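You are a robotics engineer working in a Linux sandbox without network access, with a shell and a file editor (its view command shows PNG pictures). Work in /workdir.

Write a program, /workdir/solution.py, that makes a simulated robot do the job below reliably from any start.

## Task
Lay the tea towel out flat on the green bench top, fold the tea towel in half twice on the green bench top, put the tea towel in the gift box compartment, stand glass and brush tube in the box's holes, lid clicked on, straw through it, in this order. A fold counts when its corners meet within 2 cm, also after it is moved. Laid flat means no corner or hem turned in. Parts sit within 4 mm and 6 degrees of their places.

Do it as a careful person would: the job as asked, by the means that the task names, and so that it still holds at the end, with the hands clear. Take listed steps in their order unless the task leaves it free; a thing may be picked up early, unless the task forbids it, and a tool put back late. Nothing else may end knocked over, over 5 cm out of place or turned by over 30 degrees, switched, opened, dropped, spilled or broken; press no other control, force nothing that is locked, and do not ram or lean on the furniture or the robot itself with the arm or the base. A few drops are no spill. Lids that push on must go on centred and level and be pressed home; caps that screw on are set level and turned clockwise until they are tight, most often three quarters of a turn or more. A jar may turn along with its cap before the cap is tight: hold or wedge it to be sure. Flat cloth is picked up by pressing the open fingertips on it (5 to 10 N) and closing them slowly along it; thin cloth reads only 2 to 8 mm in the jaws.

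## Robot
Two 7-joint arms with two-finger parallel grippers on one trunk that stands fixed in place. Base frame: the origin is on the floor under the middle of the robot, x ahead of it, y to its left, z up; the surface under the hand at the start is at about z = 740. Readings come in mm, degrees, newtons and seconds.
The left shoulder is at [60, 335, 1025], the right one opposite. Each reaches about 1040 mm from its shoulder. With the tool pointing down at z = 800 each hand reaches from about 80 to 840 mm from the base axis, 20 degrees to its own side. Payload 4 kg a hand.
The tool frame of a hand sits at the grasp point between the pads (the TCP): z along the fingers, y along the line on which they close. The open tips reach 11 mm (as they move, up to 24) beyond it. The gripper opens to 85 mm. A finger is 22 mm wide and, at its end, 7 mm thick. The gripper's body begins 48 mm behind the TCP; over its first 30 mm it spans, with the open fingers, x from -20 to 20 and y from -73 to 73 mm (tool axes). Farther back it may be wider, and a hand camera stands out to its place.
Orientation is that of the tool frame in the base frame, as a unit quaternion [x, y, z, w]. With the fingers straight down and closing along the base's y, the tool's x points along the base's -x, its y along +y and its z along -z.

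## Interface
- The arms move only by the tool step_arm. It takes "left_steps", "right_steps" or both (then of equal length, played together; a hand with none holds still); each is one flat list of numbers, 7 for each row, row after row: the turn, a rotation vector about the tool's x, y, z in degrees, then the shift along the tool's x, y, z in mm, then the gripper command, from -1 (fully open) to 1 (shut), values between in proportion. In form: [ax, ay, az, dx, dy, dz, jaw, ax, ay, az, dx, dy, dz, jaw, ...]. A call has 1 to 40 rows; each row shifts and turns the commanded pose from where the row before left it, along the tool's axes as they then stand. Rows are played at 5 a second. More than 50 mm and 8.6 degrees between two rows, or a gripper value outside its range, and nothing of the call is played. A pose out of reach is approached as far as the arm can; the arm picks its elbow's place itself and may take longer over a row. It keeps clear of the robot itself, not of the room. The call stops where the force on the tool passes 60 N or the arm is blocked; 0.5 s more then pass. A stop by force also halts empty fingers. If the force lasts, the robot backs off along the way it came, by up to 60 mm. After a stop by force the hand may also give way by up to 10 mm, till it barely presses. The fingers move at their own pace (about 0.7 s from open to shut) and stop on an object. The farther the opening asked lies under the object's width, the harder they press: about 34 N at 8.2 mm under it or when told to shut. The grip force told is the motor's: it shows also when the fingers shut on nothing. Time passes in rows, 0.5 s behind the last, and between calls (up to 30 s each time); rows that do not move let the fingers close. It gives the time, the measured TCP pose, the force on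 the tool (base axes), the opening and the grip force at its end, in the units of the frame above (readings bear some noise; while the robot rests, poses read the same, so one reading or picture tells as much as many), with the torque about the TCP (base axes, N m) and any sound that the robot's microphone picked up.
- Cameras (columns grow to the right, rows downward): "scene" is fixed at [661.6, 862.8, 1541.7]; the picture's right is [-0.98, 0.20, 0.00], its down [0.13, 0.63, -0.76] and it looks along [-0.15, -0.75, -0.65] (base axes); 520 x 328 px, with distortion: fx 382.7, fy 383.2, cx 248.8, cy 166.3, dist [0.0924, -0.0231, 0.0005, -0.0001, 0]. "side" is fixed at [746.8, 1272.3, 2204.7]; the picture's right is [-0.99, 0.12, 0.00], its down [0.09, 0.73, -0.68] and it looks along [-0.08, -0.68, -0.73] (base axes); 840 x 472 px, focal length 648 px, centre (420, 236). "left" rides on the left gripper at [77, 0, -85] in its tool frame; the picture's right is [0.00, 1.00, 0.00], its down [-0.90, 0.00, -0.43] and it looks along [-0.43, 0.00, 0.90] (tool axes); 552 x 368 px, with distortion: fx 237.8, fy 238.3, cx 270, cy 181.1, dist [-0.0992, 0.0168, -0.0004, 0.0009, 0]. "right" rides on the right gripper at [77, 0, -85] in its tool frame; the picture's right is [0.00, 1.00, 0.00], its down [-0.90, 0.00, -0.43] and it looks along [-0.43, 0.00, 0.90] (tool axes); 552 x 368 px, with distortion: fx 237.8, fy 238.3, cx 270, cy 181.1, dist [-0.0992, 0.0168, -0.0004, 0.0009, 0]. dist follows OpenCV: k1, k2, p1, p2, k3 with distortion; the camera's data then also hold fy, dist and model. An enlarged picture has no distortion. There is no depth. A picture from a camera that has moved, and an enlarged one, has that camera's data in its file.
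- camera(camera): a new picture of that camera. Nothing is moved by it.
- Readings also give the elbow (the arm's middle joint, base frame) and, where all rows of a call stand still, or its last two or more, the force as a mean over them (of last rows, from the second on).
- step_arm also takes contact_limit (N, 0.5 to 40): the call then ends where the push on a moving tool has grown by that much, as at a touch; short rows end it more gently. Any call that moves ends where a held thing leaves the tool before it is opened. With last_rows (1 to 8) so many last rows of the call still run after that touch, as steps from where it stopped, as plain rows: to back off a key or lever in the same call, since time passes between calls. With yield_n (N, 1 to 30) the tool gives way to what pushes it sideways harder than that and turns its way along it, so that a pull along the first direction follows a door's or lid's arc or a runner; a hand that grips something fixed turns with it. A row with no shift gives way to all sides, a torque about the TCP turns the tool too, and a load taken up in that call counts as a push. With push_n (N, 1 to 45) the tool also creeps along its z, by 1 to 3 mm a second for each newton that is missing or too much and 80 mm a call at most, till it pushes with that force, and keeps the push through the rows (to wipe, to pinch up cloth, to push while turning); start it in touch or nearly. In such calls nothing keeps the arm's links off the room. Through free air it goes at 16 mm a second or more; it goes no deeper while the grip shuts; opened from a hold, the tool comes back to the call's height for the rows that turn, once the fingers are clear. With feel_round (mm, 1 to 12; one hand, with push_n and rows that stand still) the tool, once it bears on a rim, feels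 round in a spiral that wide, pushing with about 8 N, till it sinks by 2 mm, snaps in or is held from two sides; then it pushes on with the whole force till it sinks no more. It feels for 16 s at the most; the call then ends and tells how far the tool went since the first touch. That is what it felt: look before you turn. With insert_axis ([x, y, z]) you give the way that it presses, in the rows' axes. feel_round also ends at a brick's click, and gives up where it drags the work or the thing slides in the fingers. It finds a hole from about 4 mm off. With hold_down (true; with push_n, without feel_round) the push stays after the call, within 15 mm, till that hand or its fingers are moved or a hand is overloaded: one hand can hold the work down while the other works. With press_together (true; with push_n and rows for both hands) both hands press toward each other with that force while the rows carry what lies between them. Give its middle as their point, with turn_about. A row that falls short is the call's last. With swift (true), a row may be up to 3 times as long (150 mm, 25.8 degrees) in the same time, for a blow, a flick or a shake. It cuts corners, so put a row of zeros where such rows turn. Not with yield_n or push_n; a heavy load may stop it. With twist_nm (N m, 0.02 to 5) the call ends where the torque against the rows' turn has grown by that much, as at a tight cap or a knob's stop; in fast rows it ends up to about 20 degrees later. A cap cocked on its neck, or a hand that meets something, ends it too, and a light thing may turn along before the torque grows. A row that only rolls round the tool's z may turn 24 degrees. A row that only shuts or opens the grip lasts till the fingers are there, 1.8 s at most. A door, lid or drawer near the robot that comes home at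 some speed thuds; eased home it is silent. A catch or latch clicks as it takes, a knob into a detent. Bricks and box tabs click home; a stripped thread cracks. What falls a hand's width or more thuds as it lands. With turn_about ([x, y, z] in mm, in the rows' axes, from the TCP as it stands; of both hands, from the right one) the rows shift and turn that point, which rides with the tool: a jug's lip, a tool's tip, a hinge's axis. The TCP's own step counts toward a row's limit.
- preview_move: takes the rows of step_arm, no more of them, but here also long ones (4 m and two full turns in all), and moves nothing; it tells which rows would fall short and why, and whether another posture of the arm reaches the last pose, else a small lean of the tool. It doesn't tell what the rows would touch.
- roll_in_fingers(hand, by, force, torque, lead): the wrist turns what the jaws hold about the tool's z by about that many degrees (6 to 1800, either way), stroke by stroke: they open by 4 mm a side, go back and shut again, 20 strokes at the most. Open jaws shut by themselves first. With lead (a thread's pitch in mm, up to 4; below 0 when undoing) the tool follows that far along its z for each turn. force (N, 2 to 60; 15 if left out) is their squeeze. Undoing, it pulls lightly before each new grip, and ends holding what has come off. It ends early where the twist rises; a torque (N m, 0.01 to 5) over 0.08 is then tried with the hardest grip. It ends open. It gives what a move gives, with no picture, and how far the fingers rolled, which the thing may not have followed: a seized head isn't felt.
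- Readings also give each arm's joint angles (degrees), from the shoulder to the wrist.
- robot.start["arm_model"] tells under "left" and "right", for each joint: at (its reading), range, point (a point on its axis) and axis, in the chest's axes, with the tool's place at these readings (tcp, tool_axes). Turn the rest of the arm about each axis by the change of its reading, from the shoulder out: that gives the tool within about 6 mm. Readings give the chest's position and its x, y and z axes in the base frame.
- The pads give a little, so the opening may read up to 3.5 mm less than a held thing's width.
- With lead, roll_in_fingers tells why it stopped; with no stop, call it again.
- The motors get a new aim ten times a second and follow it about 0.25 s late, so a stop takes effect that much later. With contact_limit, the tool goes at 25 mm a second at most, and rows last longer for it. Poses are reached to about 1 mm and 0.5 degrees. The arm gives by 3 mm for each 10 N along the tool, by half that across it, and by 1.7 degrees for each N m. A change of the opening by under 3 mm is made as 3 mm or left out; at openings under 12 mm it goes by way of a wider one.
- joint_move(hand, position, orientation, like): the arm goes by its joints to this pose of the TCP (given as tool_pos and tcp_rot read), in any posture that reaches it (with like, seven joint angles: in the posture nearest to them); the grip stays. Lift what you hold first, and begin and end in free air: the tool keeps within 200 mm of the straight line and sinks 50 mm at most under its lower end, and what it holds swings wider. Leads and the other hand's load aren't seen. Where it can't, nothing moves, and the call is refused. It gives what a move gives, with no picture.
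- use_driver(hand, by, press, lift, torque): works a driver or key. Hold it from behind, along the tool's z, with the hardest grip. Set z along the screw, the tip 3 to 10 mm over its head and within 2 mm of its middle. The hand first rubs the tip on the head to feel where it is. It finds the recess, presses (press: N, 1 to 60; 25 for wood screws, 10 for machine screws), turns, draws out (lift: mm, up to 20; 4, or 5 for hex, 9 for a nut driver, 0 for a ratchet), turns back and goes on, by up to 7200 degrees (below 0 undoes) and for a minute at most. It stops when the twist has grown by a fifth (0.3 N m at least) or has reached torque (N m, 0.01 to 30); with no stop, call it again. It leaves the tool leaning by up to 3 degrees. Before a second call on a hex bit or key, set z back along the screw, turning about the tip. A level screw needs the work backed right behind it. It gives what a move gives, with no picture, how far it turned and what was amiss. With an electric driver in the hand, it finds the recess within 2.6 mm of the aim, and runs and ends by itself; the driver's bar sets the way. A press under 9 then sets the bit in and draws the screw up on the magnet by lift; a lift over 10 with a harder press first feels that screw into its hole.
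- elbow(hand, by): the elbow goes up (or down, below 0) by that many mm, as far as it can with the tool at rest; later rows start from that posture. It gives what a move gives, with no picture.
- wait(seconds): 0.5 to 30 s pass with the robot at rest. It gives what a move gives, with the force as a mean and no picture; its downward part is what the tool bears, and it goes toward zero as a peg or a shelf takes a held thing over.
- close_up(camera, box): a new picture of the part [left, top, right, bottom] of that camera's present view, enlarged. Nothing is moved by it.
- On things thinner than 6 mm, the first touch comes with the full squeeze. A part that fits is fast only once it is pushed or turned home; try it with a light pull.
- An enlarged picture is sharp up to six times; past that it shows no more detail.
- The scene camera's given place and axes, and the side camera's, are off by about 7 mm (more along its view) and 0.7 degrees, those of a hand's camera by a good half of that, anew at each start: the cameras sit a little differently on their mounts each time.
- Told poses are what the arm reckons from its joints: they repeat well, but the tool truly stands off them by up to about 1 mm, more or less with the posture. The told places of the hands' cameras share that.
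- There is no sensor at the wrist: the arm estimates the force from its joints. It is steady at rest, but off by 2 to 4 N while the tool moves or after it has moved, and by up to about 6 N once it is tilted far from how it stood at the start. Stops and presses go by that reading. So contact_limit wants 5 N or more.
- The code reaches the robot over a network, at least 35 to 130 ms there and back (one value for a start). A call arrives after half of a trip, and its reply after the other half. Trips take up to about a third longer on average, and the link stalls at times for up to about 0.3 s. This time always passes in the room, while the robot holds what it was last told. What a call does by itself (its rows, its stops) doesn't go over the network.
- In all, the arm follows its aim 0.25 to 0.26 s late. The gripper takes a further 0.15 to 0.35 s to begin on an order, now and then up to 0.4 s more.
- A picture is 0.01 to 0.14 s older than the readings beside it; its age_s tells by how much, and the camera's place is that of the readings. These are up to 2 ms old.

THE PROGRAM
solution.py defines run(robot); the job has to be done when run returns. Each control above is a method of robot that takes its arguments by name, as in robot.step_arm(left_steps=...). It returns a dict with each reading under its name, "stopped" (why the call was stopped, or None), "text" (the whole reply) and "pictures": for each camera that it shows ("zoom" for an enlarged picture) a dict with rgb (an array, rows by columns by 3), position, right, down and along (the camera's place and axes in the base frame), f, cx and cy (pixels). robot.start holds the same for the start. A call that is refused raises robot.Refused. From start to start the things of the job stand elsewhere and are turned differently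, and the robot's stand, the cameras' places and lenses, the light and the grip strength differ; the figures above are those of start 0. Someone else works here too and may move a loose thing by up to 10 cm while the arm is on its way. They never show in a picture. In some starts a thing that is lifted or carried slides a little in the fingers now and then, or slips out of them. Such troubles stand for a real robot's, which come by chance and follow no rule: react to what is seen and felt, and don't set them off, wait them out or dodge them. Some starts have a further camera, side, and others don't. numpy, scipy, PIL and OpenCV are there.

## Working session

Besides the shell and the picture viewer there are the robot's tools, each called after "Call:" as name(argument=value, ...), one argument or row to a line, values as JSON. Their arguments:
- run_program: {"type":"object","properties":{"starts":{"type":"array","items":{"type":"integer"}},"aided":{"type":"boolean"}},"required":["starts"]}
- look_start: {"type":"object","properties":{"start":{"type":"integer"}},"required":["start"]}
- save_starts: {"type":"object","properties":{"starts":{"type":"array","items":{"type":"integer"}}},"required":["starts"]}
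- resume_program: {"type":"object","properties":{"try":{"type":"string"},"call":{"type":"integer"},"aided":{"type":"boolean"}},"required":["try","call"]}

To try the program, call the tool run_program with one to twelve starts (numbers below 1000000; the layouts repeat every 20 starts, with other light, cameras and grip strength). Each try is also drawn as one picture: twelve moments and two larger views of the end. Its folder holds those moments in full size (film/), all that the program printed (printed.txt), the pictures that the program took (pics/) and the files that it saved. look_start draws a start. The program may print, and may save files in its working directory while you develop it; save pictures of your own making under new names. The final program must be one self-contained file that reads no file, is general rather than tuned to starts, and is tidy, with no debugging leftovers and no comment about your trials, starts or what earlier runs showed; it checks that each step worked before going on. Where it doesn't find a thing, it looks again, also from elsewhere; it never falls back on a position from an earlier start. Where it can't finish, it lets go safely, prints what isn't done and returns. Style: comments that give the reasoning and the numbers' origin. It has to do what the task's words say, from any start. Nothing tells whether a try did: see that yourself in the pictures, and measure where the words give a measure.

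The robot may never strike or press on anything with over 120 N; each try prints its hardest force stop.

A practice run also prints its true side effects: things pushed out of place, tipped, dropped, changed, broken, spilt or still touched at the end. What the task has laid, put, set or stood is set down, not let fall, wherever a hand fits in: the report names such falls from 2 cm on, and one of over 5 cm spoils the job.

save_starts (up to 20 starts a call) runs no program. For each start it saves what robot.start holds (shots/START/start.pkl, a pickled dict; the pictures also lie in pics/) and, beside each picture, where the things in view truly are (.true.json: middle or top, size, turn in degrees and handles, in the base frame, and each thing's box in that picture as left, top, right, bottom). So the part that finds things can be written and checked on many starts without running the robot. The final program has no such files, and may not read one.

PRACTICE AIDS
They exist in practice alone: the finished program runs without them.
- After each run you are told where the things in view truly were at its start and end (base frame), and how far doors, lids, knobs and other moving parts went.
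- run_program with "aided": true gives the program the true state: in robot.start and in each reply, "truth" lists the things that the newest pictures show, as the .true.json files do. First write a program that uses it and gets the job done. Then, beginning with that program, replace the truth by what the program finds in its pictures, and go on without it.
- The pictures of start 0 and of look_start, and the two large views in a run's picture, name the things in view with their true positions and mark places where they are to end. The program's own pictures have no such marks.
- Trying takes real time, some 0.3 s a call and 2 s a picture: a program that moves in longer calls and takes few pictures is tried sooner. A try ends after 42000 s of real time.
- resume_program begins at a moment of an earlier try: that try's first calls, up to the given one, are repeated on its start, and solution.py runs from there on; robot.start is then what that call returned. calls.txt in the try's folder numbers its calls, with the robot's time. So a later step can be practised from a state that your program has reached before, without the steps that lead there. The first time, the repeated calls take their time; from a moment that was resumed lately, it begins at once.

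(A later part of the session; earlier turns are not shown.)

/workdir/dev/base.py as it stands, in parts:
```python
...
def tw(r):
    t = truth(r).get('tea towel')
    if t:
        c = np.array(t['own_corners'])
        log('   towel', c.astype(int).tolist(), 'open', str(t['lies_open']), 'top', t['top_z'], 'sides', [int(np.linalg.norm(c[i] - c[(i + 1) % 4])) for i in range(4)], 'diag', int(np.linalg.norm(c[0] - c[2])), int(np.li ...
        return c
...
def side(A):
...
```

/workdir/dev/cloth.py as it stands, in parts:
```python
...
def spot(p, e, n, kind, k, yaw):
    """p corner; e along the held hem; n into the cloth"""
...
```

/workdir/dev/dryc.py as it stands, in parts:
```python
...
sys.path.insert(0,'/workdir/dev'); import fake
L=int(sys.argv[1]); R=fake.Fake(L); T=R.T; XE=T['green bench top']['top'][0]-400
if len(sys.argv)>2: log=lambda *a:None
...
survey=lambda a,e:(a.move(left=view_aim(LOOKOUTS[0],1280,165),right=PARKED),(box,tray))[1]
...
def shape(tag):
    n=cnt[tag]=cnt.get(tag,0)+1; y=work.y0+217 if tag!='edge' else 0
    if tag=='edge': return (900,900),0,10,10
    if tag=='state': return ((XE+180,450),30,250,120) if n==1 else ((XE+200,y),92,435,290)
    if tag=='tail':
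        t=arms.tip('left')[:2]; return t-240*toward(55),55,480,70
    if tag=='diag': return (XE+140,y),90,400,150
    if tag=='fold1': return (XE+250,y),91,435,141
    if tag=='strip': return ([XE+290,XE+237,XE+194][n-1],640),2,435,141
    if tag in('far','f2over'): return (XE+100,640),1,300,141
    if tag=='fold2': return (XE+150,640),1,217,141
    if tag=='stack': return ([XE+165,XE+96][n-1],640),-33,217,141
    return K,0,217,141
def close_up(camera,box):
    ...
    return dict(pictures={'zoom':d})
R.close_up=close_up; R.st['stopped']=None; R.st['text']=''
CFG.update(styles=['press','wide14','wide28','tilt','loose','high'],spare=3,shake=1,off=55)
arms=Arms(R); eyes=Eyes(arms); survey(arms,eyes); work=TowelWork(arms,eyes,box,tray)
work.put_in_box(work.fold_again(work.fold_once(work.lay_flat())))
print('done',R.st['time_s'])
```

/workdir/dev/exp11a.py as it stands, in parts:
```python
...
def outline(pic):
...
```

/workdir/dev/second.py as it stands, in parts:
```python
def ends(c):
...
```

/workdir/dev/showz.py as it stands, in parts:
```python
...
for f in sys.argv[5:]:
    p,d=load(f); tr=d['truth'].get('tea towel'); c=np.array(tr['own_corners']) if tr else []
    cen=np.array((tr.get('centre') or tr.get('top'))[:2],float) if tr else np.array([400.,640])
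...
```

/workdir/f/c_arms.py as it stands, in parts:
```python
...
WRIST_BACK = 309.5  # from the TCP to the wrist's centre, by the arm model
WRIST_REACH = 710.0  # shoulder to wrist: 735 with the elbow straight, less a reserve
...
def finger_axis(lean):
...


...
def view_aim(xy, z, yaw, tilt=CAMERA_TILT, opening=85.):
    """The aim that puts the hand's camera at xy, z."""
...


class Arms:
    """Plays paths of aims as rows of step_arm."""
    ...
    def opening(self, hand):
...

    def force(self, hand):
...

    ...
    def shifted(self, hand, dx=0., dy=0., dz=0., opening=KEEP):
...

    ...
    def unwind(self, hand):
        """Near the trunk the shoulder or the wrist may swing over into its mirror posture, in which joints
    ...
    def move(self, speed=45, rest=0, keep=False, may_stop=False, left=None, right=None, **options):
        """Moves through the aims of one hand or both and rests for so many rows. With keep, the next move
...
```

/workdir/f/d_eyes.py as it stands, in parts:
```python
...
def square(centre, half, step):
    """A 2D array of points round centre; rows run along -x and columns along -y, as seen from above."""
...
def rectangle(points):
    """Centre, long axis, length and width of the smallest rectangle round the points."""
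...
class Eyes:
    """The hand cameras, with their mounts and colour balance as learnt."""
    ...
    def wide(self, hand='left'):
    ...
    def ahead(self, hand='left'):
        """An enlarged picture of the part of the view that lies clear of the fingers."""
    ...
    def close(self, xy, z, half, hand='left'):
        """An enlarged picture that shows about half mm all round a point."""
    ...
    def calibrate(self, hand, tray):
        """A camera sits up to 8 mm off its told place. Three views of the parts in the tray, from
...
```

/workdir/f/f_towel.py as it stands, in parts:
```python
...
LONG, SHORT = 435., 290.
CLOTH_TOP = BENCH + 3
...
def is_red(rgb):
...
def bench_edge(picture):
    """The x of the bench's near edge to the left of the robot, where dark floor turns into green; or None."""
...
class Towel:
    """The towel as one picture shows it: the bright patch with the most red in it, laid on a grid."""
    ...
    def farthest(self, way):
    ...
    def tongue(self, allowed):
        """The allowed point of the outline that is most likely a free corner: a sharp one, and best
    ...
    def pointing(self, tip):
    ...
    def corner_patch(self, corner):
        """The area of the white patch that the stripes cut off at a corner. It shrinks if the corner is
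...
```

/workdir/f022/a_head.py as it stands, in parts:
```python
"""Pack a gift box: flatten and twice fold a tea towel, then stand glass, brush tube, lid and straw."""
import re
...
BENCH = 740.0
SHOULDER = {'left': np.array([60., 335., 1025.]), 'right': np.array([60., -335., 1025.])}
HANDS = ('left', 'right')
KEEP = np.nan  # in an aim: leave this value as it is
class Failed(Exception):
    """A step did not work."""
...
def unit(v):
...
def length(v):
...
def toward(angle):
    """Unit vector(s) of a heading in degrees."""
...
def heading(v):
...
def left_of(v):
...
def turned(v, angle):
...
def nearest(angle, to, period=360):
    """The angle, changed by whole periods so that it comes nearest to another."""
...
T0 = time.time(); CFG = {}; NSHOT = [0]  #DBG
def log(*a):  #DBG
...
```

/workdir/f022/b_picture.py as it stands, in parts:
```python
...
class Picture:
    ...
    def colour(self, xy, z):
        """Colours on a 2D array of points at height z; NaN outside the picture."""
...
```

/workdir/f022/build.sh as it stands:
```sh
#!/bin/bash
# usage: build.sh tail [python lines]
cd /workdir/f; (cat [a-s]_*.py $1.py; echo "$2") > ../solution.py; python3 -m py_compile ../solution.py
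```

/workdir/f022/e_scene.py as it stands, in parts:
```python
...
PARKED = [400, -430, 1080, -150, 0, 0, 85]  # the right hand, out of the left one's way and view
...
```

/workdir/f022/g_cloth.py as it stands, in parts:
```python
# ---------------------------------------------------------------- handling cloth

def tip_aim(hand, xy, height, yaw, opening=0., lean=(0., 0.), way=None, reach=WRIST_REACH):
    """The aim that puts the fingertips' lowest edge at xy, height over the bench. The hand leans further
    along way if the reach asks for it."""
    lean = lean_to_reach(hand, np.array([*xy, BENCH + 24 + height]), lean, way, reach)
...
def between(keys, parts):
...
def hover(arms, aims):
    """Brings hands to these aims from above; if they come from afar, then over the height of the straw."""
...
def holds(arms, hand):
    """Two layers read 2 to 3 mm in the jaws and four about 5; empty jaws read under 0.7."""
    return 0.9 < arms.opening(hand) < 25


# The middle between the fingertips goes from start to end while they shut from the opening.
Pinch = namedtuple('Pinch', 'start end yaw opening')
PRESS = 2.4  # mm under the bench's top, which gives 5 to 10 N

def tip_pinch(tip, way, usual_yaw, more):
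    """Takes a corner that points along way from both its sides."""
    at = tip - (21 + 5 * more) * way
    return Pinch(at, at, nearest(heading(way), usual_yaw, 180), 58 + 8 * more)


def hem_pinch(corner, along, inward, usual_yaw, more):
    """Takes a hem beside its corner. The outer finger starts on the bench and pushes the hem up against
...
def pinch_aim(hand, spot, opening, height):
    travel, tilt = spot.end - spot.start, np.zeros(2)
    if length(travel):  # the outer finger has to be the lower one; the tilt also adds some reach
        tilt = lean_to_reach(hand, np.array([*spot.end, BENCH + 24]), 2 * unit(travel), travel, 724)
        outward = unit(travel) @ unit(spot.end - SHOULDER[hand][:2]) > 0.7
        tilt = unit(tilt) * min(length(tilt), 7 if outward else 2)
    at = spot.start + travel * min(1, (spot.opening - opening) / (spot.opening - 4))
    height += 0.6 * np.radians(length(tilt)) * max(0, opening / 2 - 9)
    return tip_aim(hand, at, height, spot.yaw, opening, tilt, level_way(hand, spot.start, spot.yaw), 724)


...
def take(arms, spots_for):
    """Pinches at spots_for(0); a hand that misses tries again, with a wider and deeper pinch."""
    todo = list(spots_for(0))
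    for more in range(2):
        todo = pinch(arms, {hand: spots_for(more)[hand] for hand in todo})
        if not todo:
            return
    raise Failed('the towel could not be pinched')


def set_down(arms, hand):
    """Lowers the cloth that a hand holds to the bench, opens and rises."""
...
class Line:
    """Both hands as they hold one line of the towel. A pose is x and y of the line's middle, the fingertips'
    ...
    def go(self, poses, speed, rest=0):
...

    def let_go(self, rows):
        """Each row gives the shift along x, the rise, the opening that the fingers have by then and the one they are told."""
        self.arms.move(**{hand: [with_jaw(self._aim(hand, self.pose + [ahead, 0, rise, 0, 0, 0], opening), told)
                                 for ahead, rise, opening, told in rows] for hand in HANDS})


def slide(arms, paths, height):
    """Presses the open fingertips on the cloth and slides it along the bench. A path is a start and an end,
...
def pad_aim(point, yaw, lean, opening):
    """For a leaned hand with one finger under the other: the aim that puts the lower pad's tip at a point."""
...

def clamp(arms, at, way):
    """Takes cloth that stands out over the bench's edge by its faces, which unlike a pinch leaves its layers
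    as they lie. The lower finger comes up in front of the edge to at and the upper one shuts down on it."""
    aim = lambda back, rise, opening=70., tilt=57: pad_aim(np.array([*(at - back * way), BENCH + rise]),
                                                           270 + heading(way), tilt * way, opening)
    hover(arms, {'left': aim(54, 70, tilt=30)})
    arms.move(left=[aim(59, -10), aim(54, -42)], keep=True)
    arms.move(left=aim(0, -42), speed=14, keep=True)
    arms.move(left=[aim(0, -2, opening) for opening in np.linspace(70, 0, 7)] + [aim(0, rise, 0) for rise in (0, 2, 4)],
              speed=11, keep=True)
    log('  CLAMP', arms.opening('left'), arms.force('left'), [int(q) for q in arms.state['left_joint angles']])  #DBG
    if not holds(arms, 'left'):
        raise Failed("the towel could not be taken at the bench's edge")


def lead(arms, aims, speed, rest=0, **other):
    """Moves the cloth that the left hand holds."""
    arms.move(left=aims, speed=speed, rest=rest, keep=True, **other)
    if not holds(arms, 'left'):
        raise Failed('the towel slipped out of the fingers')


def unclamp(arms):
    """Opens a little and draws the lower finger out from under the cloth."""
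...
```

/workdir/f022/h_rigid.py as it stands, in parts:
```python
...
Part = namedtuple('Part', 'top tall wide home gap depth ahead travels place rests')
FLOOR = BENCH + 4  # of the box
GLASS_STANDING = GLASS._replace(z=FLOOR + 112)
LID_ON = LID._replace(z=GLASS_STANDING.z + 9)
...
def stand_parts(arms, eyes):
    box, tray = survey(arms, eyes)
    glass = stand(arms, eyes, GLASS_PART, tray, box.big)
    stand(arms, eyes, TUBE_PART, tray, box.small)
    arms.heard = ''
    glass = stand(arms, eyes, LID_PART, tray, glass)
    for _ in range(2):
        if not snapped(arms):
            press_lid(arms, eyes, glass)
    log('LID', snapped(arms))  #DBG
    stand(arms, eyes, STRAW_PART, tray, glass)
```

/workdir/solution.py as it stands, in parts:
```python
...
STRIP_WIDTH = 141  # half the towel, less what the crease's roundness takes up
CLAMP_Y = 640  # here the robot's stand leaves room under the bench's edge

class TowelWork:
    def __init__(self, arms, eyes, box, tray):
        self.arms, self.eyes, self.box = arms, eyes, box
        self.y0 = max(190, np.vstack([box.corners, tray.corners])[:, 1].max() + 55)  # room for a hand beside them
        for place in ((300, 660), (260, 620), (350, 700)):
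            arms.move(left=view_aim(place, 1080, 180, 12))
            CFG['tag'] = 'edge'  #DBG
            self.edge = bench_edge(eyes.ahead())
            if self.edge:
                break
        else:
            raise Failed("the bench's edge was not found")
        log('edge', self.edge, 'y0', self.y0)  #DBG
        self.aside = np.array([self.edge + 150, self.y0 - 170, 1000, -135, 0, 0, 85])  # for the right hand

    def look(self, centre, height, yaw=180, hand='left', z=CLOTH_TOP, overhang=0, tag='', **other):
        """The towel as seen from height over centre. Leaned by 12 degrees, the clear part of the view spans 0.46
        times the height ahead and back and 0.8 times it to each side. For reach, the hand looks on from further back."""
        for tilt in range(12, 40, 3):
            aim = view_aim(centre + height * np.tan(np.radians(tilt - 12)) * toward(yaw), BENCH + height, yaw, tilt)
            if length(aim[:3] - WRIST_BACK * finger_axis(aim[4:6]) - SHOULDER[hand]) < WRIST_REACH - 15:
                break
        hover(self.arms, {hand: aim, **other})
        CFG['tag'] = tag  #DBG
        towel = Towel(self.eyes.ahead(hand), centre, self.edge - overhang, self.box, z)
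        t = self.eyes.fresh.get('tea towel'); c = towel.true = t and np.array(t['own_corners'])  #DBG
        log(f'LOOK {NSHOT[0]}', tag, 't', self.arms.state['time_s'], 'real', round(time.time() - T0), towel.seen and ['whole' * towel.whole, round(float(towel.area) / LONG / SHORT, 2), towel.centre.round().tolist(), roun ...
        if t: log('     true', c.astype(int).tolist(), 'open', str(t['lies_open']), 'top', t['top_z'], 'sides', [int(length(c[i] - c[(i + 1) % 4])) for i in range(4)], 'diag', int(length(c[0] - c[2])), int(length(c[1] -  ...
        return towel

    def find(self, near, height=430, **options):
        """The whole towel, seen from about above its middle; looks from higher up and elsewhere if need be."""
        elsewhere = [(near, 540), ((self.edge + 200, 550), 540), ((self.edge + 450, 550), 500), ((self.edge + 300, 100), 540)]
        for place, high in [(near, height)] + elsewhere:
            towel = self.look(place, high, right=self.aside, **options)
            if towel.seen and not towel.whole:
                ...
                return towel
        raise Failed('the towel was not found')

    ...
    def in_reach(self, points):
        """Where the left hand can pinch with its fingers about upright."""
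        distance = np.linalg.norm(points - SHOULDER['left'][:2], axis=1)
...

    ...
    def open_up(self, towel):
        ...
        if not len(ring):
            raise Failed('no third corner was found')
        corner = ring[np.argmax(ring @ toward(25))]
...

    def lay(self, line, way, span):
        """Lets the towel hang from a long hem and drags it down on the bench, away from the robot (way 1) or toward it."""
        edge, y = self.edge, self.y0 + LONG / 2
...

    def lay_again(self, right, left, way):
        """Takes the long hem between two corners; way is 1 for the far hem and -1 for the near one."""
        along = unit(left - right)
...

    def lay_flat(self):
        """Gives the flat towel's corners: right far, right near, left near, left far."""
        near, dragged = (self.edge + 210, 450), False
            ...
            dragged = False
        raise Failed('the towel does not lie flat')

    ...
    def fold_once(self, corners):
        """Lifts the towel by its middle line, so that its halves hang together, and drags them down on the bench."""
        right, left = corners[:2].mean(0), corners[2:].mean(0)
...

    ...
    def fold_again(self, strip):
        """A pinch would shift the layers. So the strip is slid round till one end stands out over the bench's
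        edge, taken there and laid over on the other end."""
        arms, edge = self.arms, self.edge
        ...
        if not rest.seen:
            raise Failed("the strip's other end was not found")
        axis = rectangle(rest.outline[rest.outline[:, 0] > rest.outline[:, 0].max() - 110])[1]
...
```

View /workdir/v/m.png

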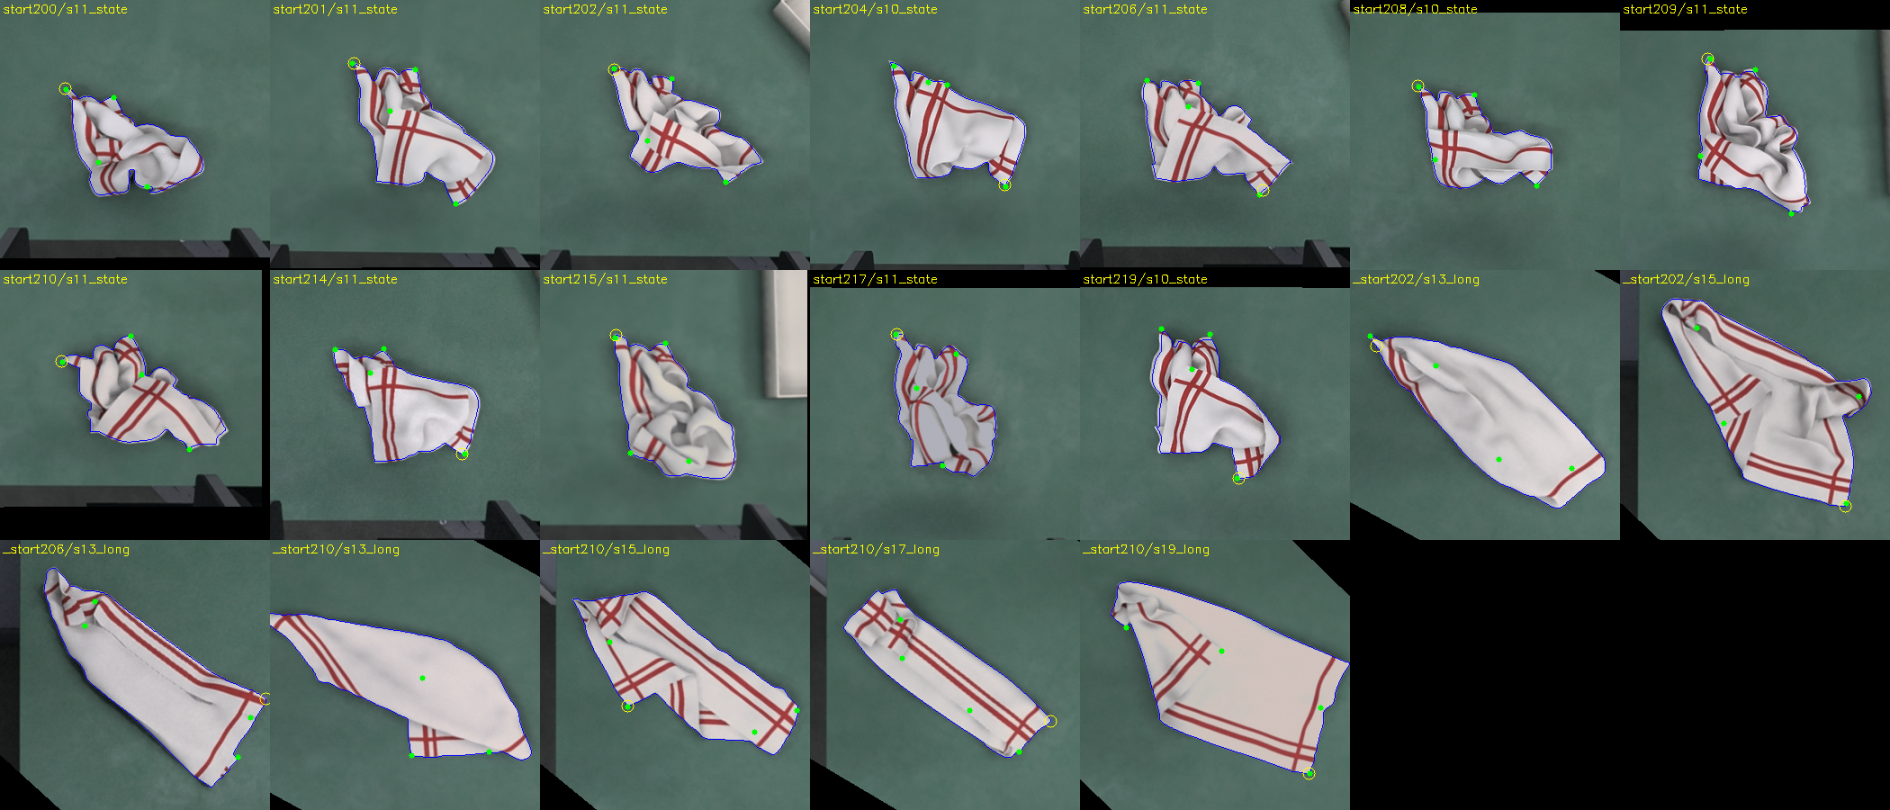

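```bash
cd /workdir; python3 - <<'E'
def sub(fn,a,b):
    s=open(fn).read(); assert s.count(a)==1,(fn,a); open(fn,'w').write(s.replace(a,b))
F='f/g_cloth.py'
sub(F,'''    return 0.9 < arms.opening(hand) < 25
''','''    return arms.aim[hand][6] == 0 and 0.9 < arms.opening(hand) < 25
''')
sub(F,'''# The middle between the fingertips goes from start to end while they shut from the opening.
Pinch = namedtuple('Pinch', 'start end yaw opening')
''','''# The middle between the fingertips goes from start to end while they shut from the opening; level
# is the height of what the cloth lies on.
Pinch = namedtuple('Pinch', 'start end yaw opening level', defaults=[0])
''')
sub(F,"at = tip - (21 + 5 * more) * way","at = tip - (24 + 5 * more) * way")
sub(F,"    height += 0.6 *","    height += spot.level + 0.6 *")
sub(F,"    for more in range(2):\n        todo","    for more in range(3):\n        todo")
sub(F,'''    def let_go(self, rows):
        """Each row gives the shift along x, the rise, the opening that the fingers have by then and the one they are told."""
''','''    def let_go(self, rows):
        """Each row gives the shift along x, the rise, the opening that the fingers have by then and the one
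        they are told."""
''')
s=open(F).read(); i=s.index('def clamp('); j=s.index('def lead(')
s=s[:i]+'''def clamp(arms, at, under):
    """Takes cloth that stands out over the bench's edge by its faces, which unlike a pinch leaves its layers
    as they lie. The lower finger comes in under the cloth by so much, rises to at, and the upper one shuts on it."""
    aim = lambda back, rise, opening=80., tilt=57: pad_aim(np.array([at[0] - back, at[1], BENCH + rise]), 270, tilt * X, opening)
    hover(arms, {'left': aim(60, 70, tilt=30)})
    arms.move(left=[aim(65, -5), aim(60, -under)], keep=True)
    arms.move(left=aim(0, -under), speed=14, keep=True)
    arms.move(left=[aim(0, -2, opening) for opening in np.linspace(80, 0, 8)] + [aim(0, rise, 0) for rise in (0, 2, 4)],
              speed=11, keep=True)
    log('  CLAMP', arms.opening('left'), arms.force('left'), [int(q) for q in arms.state['left_joint angles']])  #DBG
    if not holds(arms, 'left'):
        raise Failed("the towel could not be taken at the bench's edge")


'''+s[j:]
s=s.replace('''# ---------------------------------------------------------------- handling cloth
''','''# ---------------------------------------------------------------- handling cloth

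X, Y = np.array([1., 0.]), np.array([0., 1.])

''')
open(F,'w').write(s)
E
cat > f/g_steps.py <<'E'
# ---------------------------------------------------------------- the towel's steps
# The towel is worked on the free part of the bench, to the left of box and tray. The distances in
# the paths follow from its size: it hangs about 500 long from a corner, 270 from a long hem, 122
# from its middle line and 190 from its second crease.

CLAMP_Y = 640  # here the robot's stand leaves room under the bench's edge
FLOOR = BENCH + 4  # of the box


class TowelWork:

    def __init__(self, arms, eyes, box, tray):
        self.arms, self.eyes = arms, eyes
        for place in ((300, 660), (260, 620), (350, 700)):
            arms.move(left=view_aim(place, 1080, 180, 12))
            CFG['tag'] = 'edge'  #DBG
            self.edge = bench_edge(eyes.ahead())
            if self.edge:
                break
        else:
            raise Failed("the bench's edge was not found")
        self.keep_clear_of(box, tray)
        log('edge', self.edge, 'y0', self.y0)  #DBG

    def keep_clear_of(self, box, tray):
        self.box = box
        self.y0 = max(190, np.vstack([box.corners, tray.corners])[:, 1].max() + 55)  # room for a hand beside them
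        self.aside = np.array([self.edge + 150, self.y0 - 170, 1000, -135, 0, 0, 85])  # for the right hand

    def picture(self, centre, height, yaw=180, hand='left', **other):
        """A picture from height over centre. Leaned by 12 degrees, the clear part of the view spans 0.46 times
        the height ahead and back and 0.8 times it to each side. For reach, the hand looks on from further back."""
        for tilt in range(12, 40, 3):
            aim = view_aim(centre + height * np.tan(np.radians(tilt - 12)) * toward(yaw), BENCH + height, yaw, tilt)
            if length(aim[:3] - WRIST_BACK * finger_axis(aim[4:6]) - SHOULDER[hand]) < WRIST_REACH - 15:
                break
        self.arms.unwind(hand)
        hover(self.arms, {hand: aim, **other})
        return self.eyes.ahead(hand)

    def look(self, centre, height, z=CLOTH_TOP, overhang=0, **view):
        CFG['tag'] = tag = view.pop('tag')  #DBG
        towel = Towel(self.picture(centre, height, **view), centre, self.edge - overhang, self.box, z)
        t = self.eyes.fresh.get('tea towel'); c = towel.true = t and np.array(t['own_corners'])  #DBG
        log(f'LOOK {NSHOT[0]}', tag, 't', self.arms.state['time_s'], 'real', round(time.time() - T0), towel.seen and ['whole' * towel.whole, round(float(towel.area) / LONG / SHORT, 2), towel.centre.round().tolist(), round(heading(towel.axis)), round(towel.long), round(towel.wide)])  #DBG
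        if t: log('     true', c.astype(int).tolist(), 'open', str(t['lies_open']), 'top', t['top_z'], 'sides', [int(length(c[i] - c[(i + 1) % 4])) for i in range(4)], 'diag', int(length(c[0] - c[2])), int(length(c[1] - c[3])))  #DBG
        return towel

    def find(self, near, height=430, **options):
        """The whole towel, seen from about above its middle; looks from higher up and elsewhere if need be."""
        elsewhere = [(near, 540), ((self.edge + 200, 550), 540), ((self.edge + 450, 550), 500), ((self.edge + 300, 100), 540)]
        for place, high in [(near, height)] + elsewhere:
            towel = self.look(place, high, right=self.aside, **options)
            if towel.seen and not towel.whole:
                towel = self.look(towel.centre, high, **options)
            if towel.seen and towel.whole:
                return towel
        raise Failed('the towel was not found')

    # ------------------------------------------------------------ laying it flat

    def in_reach(self, points):
        """Where the left hand can pinch with its fingers about upright."""
        distance = np.linalg.norm(points - SHOULDER['left'][:2], axis=1)
        return (distance > 260) & (distance < 800) & (points[:, 0] > self.edge + 15)

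    def draw_out(self):
        """Lifts the towel that the left hand holds till it hangs free, and drags it down on the bench, away from
        the right hand. Gives the way of the drag."""
        arms = self.arms
        start, end = np.array([self.edge + 130, self.y0 + 10]), np.array([min(self.edge + 490, 725), min(self.y0 + 560, 800)])
        along, here = unit(end - start), arms.tip('left')[:2]
        high = lambda xy: tip_aim('left', xy, 548, 180 + heading(along), lean=30 * unit(xy - SHOULDER['left'][:2]))
        past_the_tray = [high(here), high(np.array([here[0], self.y0 + 60]))] if here[1] < self.y0 else []
        lead(arms, [arms.shifted('left', dz=100), *past_the_tray, high(start + 12 * along)], 45, rest=3)
        lead(arms, tip_aim('left', end, 28, 180 + heading(along)), 38)
        return along

    def loosen(self, xy, level):
        """Undoes folds: a pinch on top takes only the uppermost layer, and the others fall open under it."""
        take(self.arms, lambda more: {'left': Pinch(xy, xy, 180 + heading(xy - SHOULDER['left'][:2]), 52 + 8 * more, level)})
        self.draw_out()
        set_down(self.arms, 'left')

    def open_up(self, towel, enough):
        """Draws the towel out by a corner. If it comes to lie longer than enough, its tail is the opposite corner,
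        and from these two it is laid open with its length along y. Tells whether it came to that."""
        arms = self.arms
        tip, way = towel.tongue(self.in_reach)
        take(arms, lambda more: {'left': tip_pinch(tip, way, 200, more)})
        along = self.draw_out()
        held = arms.tip('left')[:2]
        towel = self.look(held - 450 * along, 330, yaw=heading(along) - 180, hand='right', tag='tail')
        tail = towel.farthest(-along) if towel.seen else held
        log('LONG', round(length(tail - held)), tail)  #DBG
        if length(tail - held) < enough:
            set_down(arms, 'left')
            return False
        # The right hand leans here and bears only on its fingertips' rear edges, so it takes hold further in.
        way = unit(towel.pointing(tail) + unit(tail - held))
        take(arms, lambda more: {'right': tip_pinch(tail - 7 * way, way, -125, more)})

        # Hung from its diagonal and laid toward the robot, the towel shows its other corners as two peaks.
        line = Line(arms)
        span = min(464, line.span + 12)
        y = min(self.y0 + 20 + span / 2, 790 - span / 2)
        line.go([[KEEP, KEEP, 110, KEEP, KEEP, 0], [self.edge + 430, y, 270, 90, span, 0]], 40, rest=2)
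        line.go([[self.edge + 95, y, 16, 90, span, 0]], 32)
        set_down(arms, 'left')
        held = arms.tip('right')[:2]
        towel = self.look((self.edge + 210, y + 30), 430, tag='diag')
        # The peak that shares a long hem with the held corner is the point farthest along that hem's heading.
        ring = [point for point in (towel.outline if towel.seen else []) if 345 < length(point - held) < 435]
        if not ring:
            raise Failed('no third corner was found')
        corner = max(ring, key=lambda point: point @ toward(25))
        along = unit(held - corner)
        log('THIRD', corner, round(length(held - corner)), towel.true is not None and (towel.true[:, :2] - corner)[np.argmin(np.linalg.norm(towel.true[:, :2] - corner, axis=1))])  #DBG
        take(arms, lambda more: {'left': hem_pinch(corner, along, -left_of(along), 240, more)})
        self.lay(Line(arms), 1, LONG - 60)
        return True

    def lay(self, line, way, span):
        """Lets the towel hang from a long hem and drags it down on the bench, away from the robot (way 1) or toward it."""
        at = lambda x, height: [self.edge + x, self.y0 + LONG / 2, height, 90, span, 0]
        if way > 0:  # over the bench's edge, which turns the lower hem back
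            line.go([[KEEP, KEEP, 130, KEEP, KEEP, 0], at(75, 317), at(-30, 307), at(-30, 217)], 38, rest=3)
            line.go([at(65, 202), at(320, 14)], 26)
        else:
            line.go([[KEEP, KEEP, 130, KEEP, KEEP, 0], at(470, 325)], 40, rest=4)
            line.go([at(450, 280), at(95, 14)], 26)
        # The hands go on as they open, so that the pinched hem unrolls ahead.
        line.let_go([(2 * way, 0, 0, 24), (12 * way, 0, 24, 48), (24 * way, 0, 48, 72), (36 * way, 0, 72, 72),
                     (38 * way, 0, 72, 72), (40 * way, 0, 72, 72), (40 * way, 20, 72, 72), (40 * way, 65, 72, 72)])

    def lay_again(self, right, left, way):
        """Takes the long hem between two corners; way is 1 for the far hem and -1 for the near one."""
        along = unit(left - right)
        take(self.arms, lambda more: {'right': hem_pinch(right, along, way * left_of(along), -90, more),
                                      'left': hem_pinch(left, -along, way * left_of(along), 270, more)})
        line = Line(self.arms)
        self.lay(line, way, line.span - 1)

    def smooth(self, corners):
        """Dragged by the far hem, the towel is unrolled by the bench where it is turned under at the near one."""
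        right, left = corners[0] + [-45, 55], corners[3] + [-35, -70]
        yaw = heading(right - SHOULDER['right'][:2]) - 180
        slide(self.arms, {'right': [[*right, yaw], [*(right + 55 * X), yaw]], 'left': [[*left, 180], [*(left + 55 * X), 180]]}, -0.5)

    def lay_flat(self):
        """Gives the flat towel's corners: right far, right near, left near, left far."""
        near, smoothed, enough = (self.edge + 210, 450), False, 468
        for _ in range(16):
            towel = self.find(near, tag='state')
            near, share = (self.edge + 200, self.y0 + LONG / 2), towel.area / (LONG * SHORT)
            corners = towel.corners(Y)
            patches = np.array([towel.corner_patch(corner) for corner in corners])
            sides = np.linalg.norm(corners - np.roll(corners, -1, axis=0), axis=1)  # right, near, left, far
            skew = length(corners[0] - corners[2]) - length(corners[1] - corners[3])
            log('STATE', round(share, 2), 'patches', patches.astype(int).tolist(), 'sides', sides.astype(int).tolist(), 'skew', round(skew))  #DBG
            # A flat corner's patch shows 400 to 570 square mm.
            flat = share > 0.97 and patches.min() > 340 and min(sides[[0, 2]]) > SHORT - 12
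            square_on = abs(towel.axis[1]) > 0.85
            if flat and square_on and abs(skew) < 20:
                return corners
            near_hem, far_hem = min(patches[1:3]) * (sides[1] > LONG - 30), min(patches[[0, 3]]) * (sides[3] > LONG - 30)
            smooth = square_on and share > 0.93 and far_hem > 340 and not (flat or smoothed)
            if share < 0.6 and towel.area > 0.88 * towel.long * towel.wide:
                self.loosen(towel.centre, 2)
                near = (self.edge + 350, 620)
            elif share < 0.7 or not square_on or max(sides[[1, 3]]) < LONG - 30:
                if not self.open_up(towel, enough):
                    near, enough = (self.edge + 350, 600), max(enough - 10, 440)
            elif smooth:
                self.smooth(corners)
            elif near_hem >= far_hem:
                self.lay_again(corners[1], corners[2], -1)
            else:
                self.lay_again(corners[0], corners[3], 1)
            smoothed = smooth
        raise Failed('the towel does not lie flat')

    # ------------------------------------------------------------ folding

    def fold_once(self, corners):
        """Lifts the towel by its middle line, so that its halves hang together, and drags them down on the bench."""
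        right, left = corners[:2].mean(0), corners[2:].mean(0)
        along = unit(left - right)
        across = heading(corners[0] - corners[1] + corners[3] - corners[2])
        spots = {'right': (right + 22 * along, across - 90), 'left': (left - 22 * along, across + 270)}
        take(self.arms, lambda more: {hand: Pinch(at, at, yaw, 46) for hand, (at, yaw) in spots.items()})
        line = Line(self.arms)
        hangs, x, y = SHORT / 2 - 23, self.edge + 205, self.y0 + LONG / 2
        at = lambda back, height, tilt=0: [x + back, y, height, 90, line.span - 2, tilt]
        line.go([[KEEP, KEEP, hangs + 35, KEEP, line.span - 2, 0], at(hangs + 70, hangs + 30)], 36, rest=3)
        line.go([at(hangs + 10, hangs - 25), at(hangs * 0.5, hangs * 0.45, 17), at(20, 24, 35), at(0, 12, 35)], 22)
        line.let_go([(0, 0, 0, 26)] + [(-0.57 * up, 0.82 * up, 26, 26) for up in (2, 6, 20, 45, 85)])
        strip = self.find((x + 50, y), 380, tag='fold1')
        k = strip.corners(Y); log('FOLD1', [round(length(k[i] - k[i - 1])) for i in range(4)], strip.true is not None and sorted(np.round(a - b).tolist() for i, a in enumerate(strip.true) for b in strip.true[:i] if length(a - b) < 150))  #DBG
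        if strip.long > LONG + 30 or strip.wide > SHORT / 2 + 25:
            raise Failed('the first fold is askew')
        return strip

    def near_end(self, x, z):
        """For the folded towel lying along x: its near end's right and left corner, and the way from there into it."""
        towel = self.look((x, CLAMP_Y), 400, z, overhang=50, yaw=250, right=self.aside, tag='end')
        if not (towel.seen and towel.whole):
            towel = self.find((x, CLAMP_Y), z=z, overhang=50, tag='end')
        axis = rectangle(towel.outline[towel.outline[:, 0] < towel.outline[:, 0].min() + 230])[1]
        return towel.corners(X)[:2], toward(nearest(heading(axis), 0, 90))

    def stand_out(self, ends, size, inside, z, height):
        """Slides the folded towel, size long, till its near end lies at each of the ends in turn, the last of
        them beyond the bench's edge. The fingertips bear on it inside mm from that end. Gives the end's corners."""
        x = ends[0] + size / 2 + 40
        for attempt in range(len(ends) + 3):
            corners, along = self.near_end(x, z)
            middle, end = corners.mean(0), ends[min(attempt, len(ends) - 1)]
            log('  end', corners.round().tolist(), 'along', heading(along))  #DBG
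            # An end that droops looks up to 8 mm shorter.
            if attempt >= len(ends) and -6 < middle[0] - end < 12 and abs(middle[1] - CLAMP_Y) < 30:
                return corners
            slide(self.arms, {'left': [[*(middle + inside * along), 180 + heading(along)], [end + inside, CLAMP_Y, 180]]}, height)
            x = end + size / 2
        raise Failed("the towel could not be slid to the bench's edge")

    def fold_again(self, strip):
        """A pinch would shift the layers. So the strip is slid round till one end stands out over the bench's
        edge, taken there and laid over on the other end."""
        arms, edge = self.arms, self.edge
        yaw = nearest(heading(strip.axis), 90, 180) + 90
        slide(arms, {'left': [[*strip.centre, yaw], [edge + 290, CLAMP_Y - 20, 270]]}, 0.5)
        corners = self.stand_out([edge + 20, edge - 24], LONG, 55, CLOTH_TOP, 0.5)
        beside = 62  # from the hems to the fingers; nearer to them, the corners flop over
        at = np.array([edge - 6, corners[1, 1] - beside])
        clamp(arms, at, 42)
        held = lambda xy, height, tilt: tip_aim('left', xy, height, 270, lean=tilt * X)
        arc = lambda keys: [held(at + ahead * X, height, tilt) for ahead, height, tilt in between(keys, 3)]
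        # First back, which draws the other end within reach of a hand that points toward the robot.
        lead(arms, arc([(0, 8, 57), (-64, 60, 55), (-142, 100, 50), (-85, 170, 20), (-10, 165, 0), (95, 110, -12)]), 30, rest=2)
        CFG['tag'] = 'far'  #DBG
        rest = Towel(self.eyes.close(at + 215 * X, BENCH + 7, 125), at + 215 * X, at[0] + 175, z=BENCH + 7)
        if not rest.seen:
            raise Failed("the strip's other end was not found")
        corner = rest.farthest(X + Y)
        end = rest.outline[abs(rest.outline[:, 1] - corner[1] + 35) < 25, 0].max()
        goal = np.array([end - CFG['flap'], corner[1] - beside])  # the flap in the jaws lands this far beyond them
        log('  far', corner, end, 'goal', goal, np.array(self.eyes.fresh.get('tea towel', {}).get('own_corners', 0)).astype(int).tolist())  #DBG
        # The flap has to fall forward, so the hand leans as far as its wrist can follow while it draws out.
        wrist = lambda tilt: length([*(goal + 26 * X), BENCH + 20] - (WRIST_BACK + 24) * finger_axis(-tilt * X) - SHOULDER['left'])
        tilt = next((tilt for tilt in range(46, 25, -1) if wrist(tilt) < 712), 25)
        lead(arms, arc([(95, 110, -12), (150, 50, -tilt)]), 30)
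        lead(arms, held(goal, 10, -tilt), 14)
        CFG['tag'] = 'f2over'; self.eyes.close(arms.tip('left')[:2], 750, 130); log('     over', tilt, arms.tip('left'), np.array(self.eyes.fresh.get('tea towel', {}).get('own_corners', 0)).astype(int).tolist(), [int(q) for q in arms.state['left_joint angles']])  #DBG
        unclamp(arms)
        stack = self.find(corner - [105, 70], 330, z=BENCH + 10, tag='fold2')
        self.report('FOLD2', stack.true)  #DBG
        if stack.long > LONG / 2 + 25 or stack.wide > SHORT / 2 + 25:
            raise Failed('the second fold is askew')

    def report(self, tag, c):  #DBG
        log(tag, c is not None and ['max', round(max(length(a - b) for a in c for b in c)), 'xy', round(max(length((a - b)[:2]) for a in c for b in c)), (c - [*c[:, :2].mean(0), 740]).round().astype(int).tolist()])  #DBG

    # ------------------------------------------------------------ into the box

    def put_in_box(self):
        """The stack is slid till its second crease stands out over the bench's edge, taken there and dragged
        down into the compartment over its rim, which lays the layers straight."""
        arms = self.arms
        self.keep_clear_of(*survey(arms, self.eyes))
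        corners = self.stand_out([self.edge - 28], LONG / 2, 75, BENCH + 12, 4)
        self.report('STACK', np.array(self.eyes.fresh['tea towel']['own_corners']) if 'tea towel' in self.eyes.fresh else None)  #DBG
        at = np.array([self.edge - 6, corners[:, 1].mean()])
        way = left_of(self.box.axis)
        way, hangs = way * np.sign(way @ (self.box.compartment - SHOULDER['left'][:2])), 190
        end = self.box.compartment - 76 * way
        clamp(arms, at, 30)
        rise = [(0, 8, 57), (-4, 110, 35), (66, hangs + 110, 10)]
        lead(arms, [tip_aim('left', at + ahead * X, height, 270, lean=tilt * X) for ahead, height, tilt in between(rise, 3)], 40)
        over = lambda ahead, height, tilt: tip_aim('left', end + ahead * way, height, 270 + heading(way), lean=tilt * way)
        beside_box = tip_aim('left', np.array([end[0], self.y0 + 100]), hangs + 110, 270, lean=10 * X)
        lead(arms, [beside_box, over(100, hangs + 110, 10), over(255, hangs + 85, 10), over(255, hangs + 12, 10)], 40, rest=4)
        CFG['tag'] = 'hang'; self.eyes.wide(); self.report('HANG', np.array(self.eyes.fresh['tea towel']['own_corners']) if 'tea towel' in self.eyes.fresh else None)  #DBG
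        keys = [(255, hangs + 12, 10), (180, hangs + 5, 10), (105, hangs * 0.55, 20), (25, 38, 28), (0, 18, 28)]
        lead(arms, [over(*key) for key in between(keys, 3)], 22)
        log('  laid', heading(way), [int(q) for q in arms.state['left_joint angles']], arms.force('left'))  #DBG
        unclamp(arms)
        stripes = self.stripes_in_box()
        c = np.array(self.eyes.fresh['tea towel']['own_corners']) if 'tea towel' in self.eyes.fresh else None; self.report('BOX', c)  #DBG
        if c is not None: log('     in frame', [np.round(turned(k[:2] - c[:, :2].mean(0), -heading(way))).astype(int).tolist() for k in c], np.round(turned(c[:, :2].mean(0) - self.box.compartment, -heading(way))), len(stripes) and rectangle(stripes)[2:])  #DBG
        if CFG.pop('force', 0): raise Failed('forced')  #DBG
        if not len(stripes):
            raise Failed('the towel is not in the box')

    def stripes_in_box(self):
        """The points in and close round the compartment that show the towel's red stripes, if there are any to speak of."""
        grid = square(self.box.compartment, 200, 1.)
        CFG['tag'] = 'box'  #DBG
        red = is_red(self.picture(self.box.compartment, 340, 180 + nearest(heading(self.box.axis), 0, 180)).colour(grid, FLOOR + 8))
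        offsets = grid - self.box.compartment
        red &= (abs(offsets @ self.box.axis) < 125) & (abs(offsets @ left_of(self.box.axis)) < 165)
        return grid[red & (red.sum() > 300)]

    # ------------------------------------------------------------ starting afresh

    def lay_down(self):
        """Lays the towel on the free bench if a hand still holds it, and brings both hands up."""
        arms = self.arms
        holder = next((hand for hand in HANDS if holds(arms, hand)), None)
        rests = {'left': np.array([self.edge + 200, 780, 1050, 180, 0, 0, 85]), 'right': self.aside - [0, 100, -50, 0, 0, 0, 0]}
        for hand in HANDS:
            if hand != holder:
                arms.move(may_stop=True, **{hand: [arms.shifted(hand, opening=max(34, arms.aim[hand][6])), arms.shifted(hand, dz=60)]})
                hover(arms, {hand: rests[hand]})
        if holder:
            at = lambda x, y, height: tip_aim(holder, np.array([self.edge + x, self.y0 + y]), height, 225 if holder == 'left' else -135)
            arms.move(may_stop=True, speed=38, **{holder: [arms.shifted(holder, dz=80), at(170, 110, 480), at(300, 210, 30)]})
            set_down(arms, holder)
            hover(arms, {holder: rests[holder]})

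    def take_out_of_box(self):
        self.keep_clear_of(*survey(self.arms, self.eyes))
        stripes = self.stripes_in_box()
        if len(stripes):
            offset = turned(rectangle(stripes)[0] - self.box.compartment, -heading(self.box.axis))
            self.loosen(self.box.compartment + turned(offset.clip([-40, -65], [40, 65]), heading(self.box.axis)), 7)


def pack_towel(arms, eyes, box, tray):
    """Whatever step fails, the towel is put down and begun anew."""
    work = TowelWork(arms, eyes, box, tray)
    for attempt in range(CFG['tries']):
        try:
            if attempt:
                work.take_out_of_box()
            work.fold_again(work.fold_once(work.lay_flat()))
            return work.put_in_box()
        except Failed as error:
            log('FAILED', error, [l.strip() for l in traceback.format_exc().split('\n') if ', in ' in l][1:])  #DBG
            trouble = error
            work.lay_down()
    raise trouble


E
python3 - <<'E'
def sub(fn,a,b):
    s=open(fn).read(); assert s.count(a)==1,(fn,a); open(fn,'w').write(s.replace(a,b))
sub('/workdir/f/h_rigid.py',"FLOOR = BENCH + 4  # of the box\n","")
sub('/workdir/f/h_rigid.py',"    box, tray = survey(arms, eyes)\n    glass = stand","    arms.unwind('left')\n    box, tray = survey(arms, eyes)\n    glass = stand")
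E
cat > f/t_full.py <<'E'
def prepare(arms, eyes):
    """Finds box and tray and learns both cameras' mounts, once more if something was moved meanwhile."""
    box, tray = survey(arms, eyes)
    for hand in HANDS:
        for attempt in range(3):
            if attempt:
                box, tray = survey(arms, eyes)
            if hand == 'right':
                arms.move(left=[420, 450, 1080, 180, 0, 0, 85])
            if eyes.calibrate(hand, tray.centre):
                break
    arms.move(right=PARKED)
    return box, tray


def run(robot):
    try:
        arms = Arms(robot); eyes = Eyes(arms)
        box, tray = prepare(arms, eyes)
        k = int(abs(box.compartment[0] * 7 + tray.centre[1] * 3))
        CFG.update(tries=3, flap=26, force=k % 6 == 0); log(CFG)
        pack_towel(arms, eyes, box, tray)
        log('TOWEL DONE', arms.state['time_s'], 'real', round(time.time() - T0))
        stand_parts(arms, eyes)
        log('DONE', arms.state['time_s'], 'real', round(time.time() - T0))
    except Exception: log('LOST', traceback.format_exc())
E
python3 - <<'E'
s=open('/workdir/dev/dryc.py').read()
s=s.replace("""    if tag=='strip': return ([XE+290,XE+237,XE+194][n-1],640),2,435,141
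    if tag in('far','f2over'): return (XE+100,640),1,300,141
    if tag=='fold2': return (XE+150,640),1,217,141
    if tag=='stack': return ([XE+165,XE+96][n-1],640),-33,217,141
    return K,0,217,141""","""    if tag=='end': return ([XE+290,XE+237,XE+194,XE+122,XE+82][n-1],640),2,435 if n<4 else 217,141
    if tag in('far','f2over','hang'): return (XE+80,640),1,300,141
    if tag=='fold2': return (XE+122,640),1,217,141
    return K,heading(left_of(ax)),217,141""")
s=s.replace("R.close_up=close_up;","R.close_up=close_up; R.camera=lambda camera:close_up(camera,[0,0,552,368]);")
s=s.replace("CFG.update(styles=['press','wide14','wide28','tilt','loose','high'],spare=3,shake=1,off=55)","CFG.update(flap=26)")
s=s.replace("work.put_in_box(work.fold_again(work.fold_once(work.lay_flat())))","""c=work.lay_flat(); work.smooth(c); work.lay_again(c[1],c[2],-1); work.lay_again(c[0],c[3],1)
work.fold_again(work.fold_once(c)); work.put_in_box(); print('-- out'); work.lay_down(); work.take_out_of_box()
for h in HANDS:
    print('-- slip',h); take(arms,lambda m:{'right':hem_pinch(c[0],Y,-X,-90,0),'left':hem_pinch(c[3],-Y,-X,270,0)}); Line(arms).go([[XE-30,work.y0+217,217,90,380,0]],38); R.st[('left' if h=='right' else 'right')+'_gripper_width']=0; arms.state=dict(R.st); work.lay_down()""")
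s=s.replace("XE=T['green bench top']['top'][0]-400","XE=T['green bench top']['top'][0]-405")
open('/workdir/dev/dryc.py','w').write(s)
E
f/build.sh t_full; (python3 dev/dryc.py 0 2>&1 | grep -v "^  PINCH\|^LOOK\|slide" | cut -c1-170 | tail -40) ; for l in 2 4; do echo L$l; python3 dev/dryc.py $l q 2>&1 | tail -22; done
```

```text
edge 224.5 y0 190
STATE 0.24 patches [501, 499, 506, 501] sides [118, 245, 119, 248] skew 1
STATE 1.0 patches [488, 499, 477, 488] sides [286, 430, 288, 433] skew 0
FOLD1 [434, 140, 432, 140] False
  end [[302.0, 562.0], [296.0, 703.0]] along 1.925183892250061
  end [[249.0, 562.0], [243.0, 703.0]] along 1.9091527462005615
  end [[206.0, 562.0], [200.0, 703.0]] along 1.9091525077819822
  CLAMP 3 [0. 0. 0.] [-115, 59, -5, 125, -69, 50, 93]
  far [450. 713.] 451.5 goal [425.5 651. ] 0
     over 46 [425.5 651.  756.5] 0 [-24, 75, 11, 42, 11, 102, -59]
FOLD2 False
  end [[245.0, 568.0], [239.0, 704.0]] along 2.045408487319946
  end [[205.0, 568.0], [199.0, 704.0]] along 2.009553909301758
STACK False
  CLAMP 3 [0. 0. 0.] [-139, 69, -37, 125, -39, 24, 66]
HANG False
  laid -3.179830119864235 [71, 45, 19, 104, 31, 18, -174] [0. 0. 0.]
unreachable left [ 519. -255.  965.] 28.0 [  63.   72.   47.    2.  -20.  102. -140.]
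unreachable left [ 519. -255.  965.] 99.0 [  65.   73.  110.    2.  -81.  110. -133.]
BOX False
-- out
unreachable left [ 519. -255. 1025.] 109.0 [  66.   70.  130.    2.  -99.  112. -131.]
unreachable left [ 519. -255. 1025.] 31.0 [  65.   68.  132.    2. -104.  105. -139.]
  UNWIND left [74.37964099255159, 59.104646504312434, 137.32027297695961, 83.24233558689555, -75.49984751392003, 115.51361858208581, 39.878529792488]
Traceback (most recent call last):
  File "/workdir/dev/dryc.py", line 35, in <module>
    work.fold_again(work.fold_once(c)); work.put_in_box(); print('-- out'); work.lay_down(); work.take_out_of_box()
                                                                                             ~~~~~~~~~~~~~~~~~~~~^^
  File "<string>", line 1165, in take_out_of_box
  File "<string>", line 1141, in stripes_in_box
  File "<string>", line 879, in picture
  File "<string>", line 261, in unwind
AttributeError: 'Fake' object has no attribute 'joint_move'
L2
Traceback (most recent call last):
  File "/workdir/dev/dryc.py", line 35, in <module>
    work.fold_again(work.fold_once(c)); work.put_in_box(); print('-- out'); work.lay_down(); work.take_out_of_box()
                                        ~~~~~~~~~~~~~~~^^
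  File "<string>", line 1113, in put_in_box
  File "<string>", line 1059, in stand_out
  File "<string>", line 1048, in near_end
  File "<string>", line 885, in look
  File "<string>", line 879, in picture
  File "<string>", line 261, in unwind
AttributeError: 'Fake' object has no attribute 'joint_move'
L4
-- out
-- slip left
-- slip right
done 299.40000000000003
```

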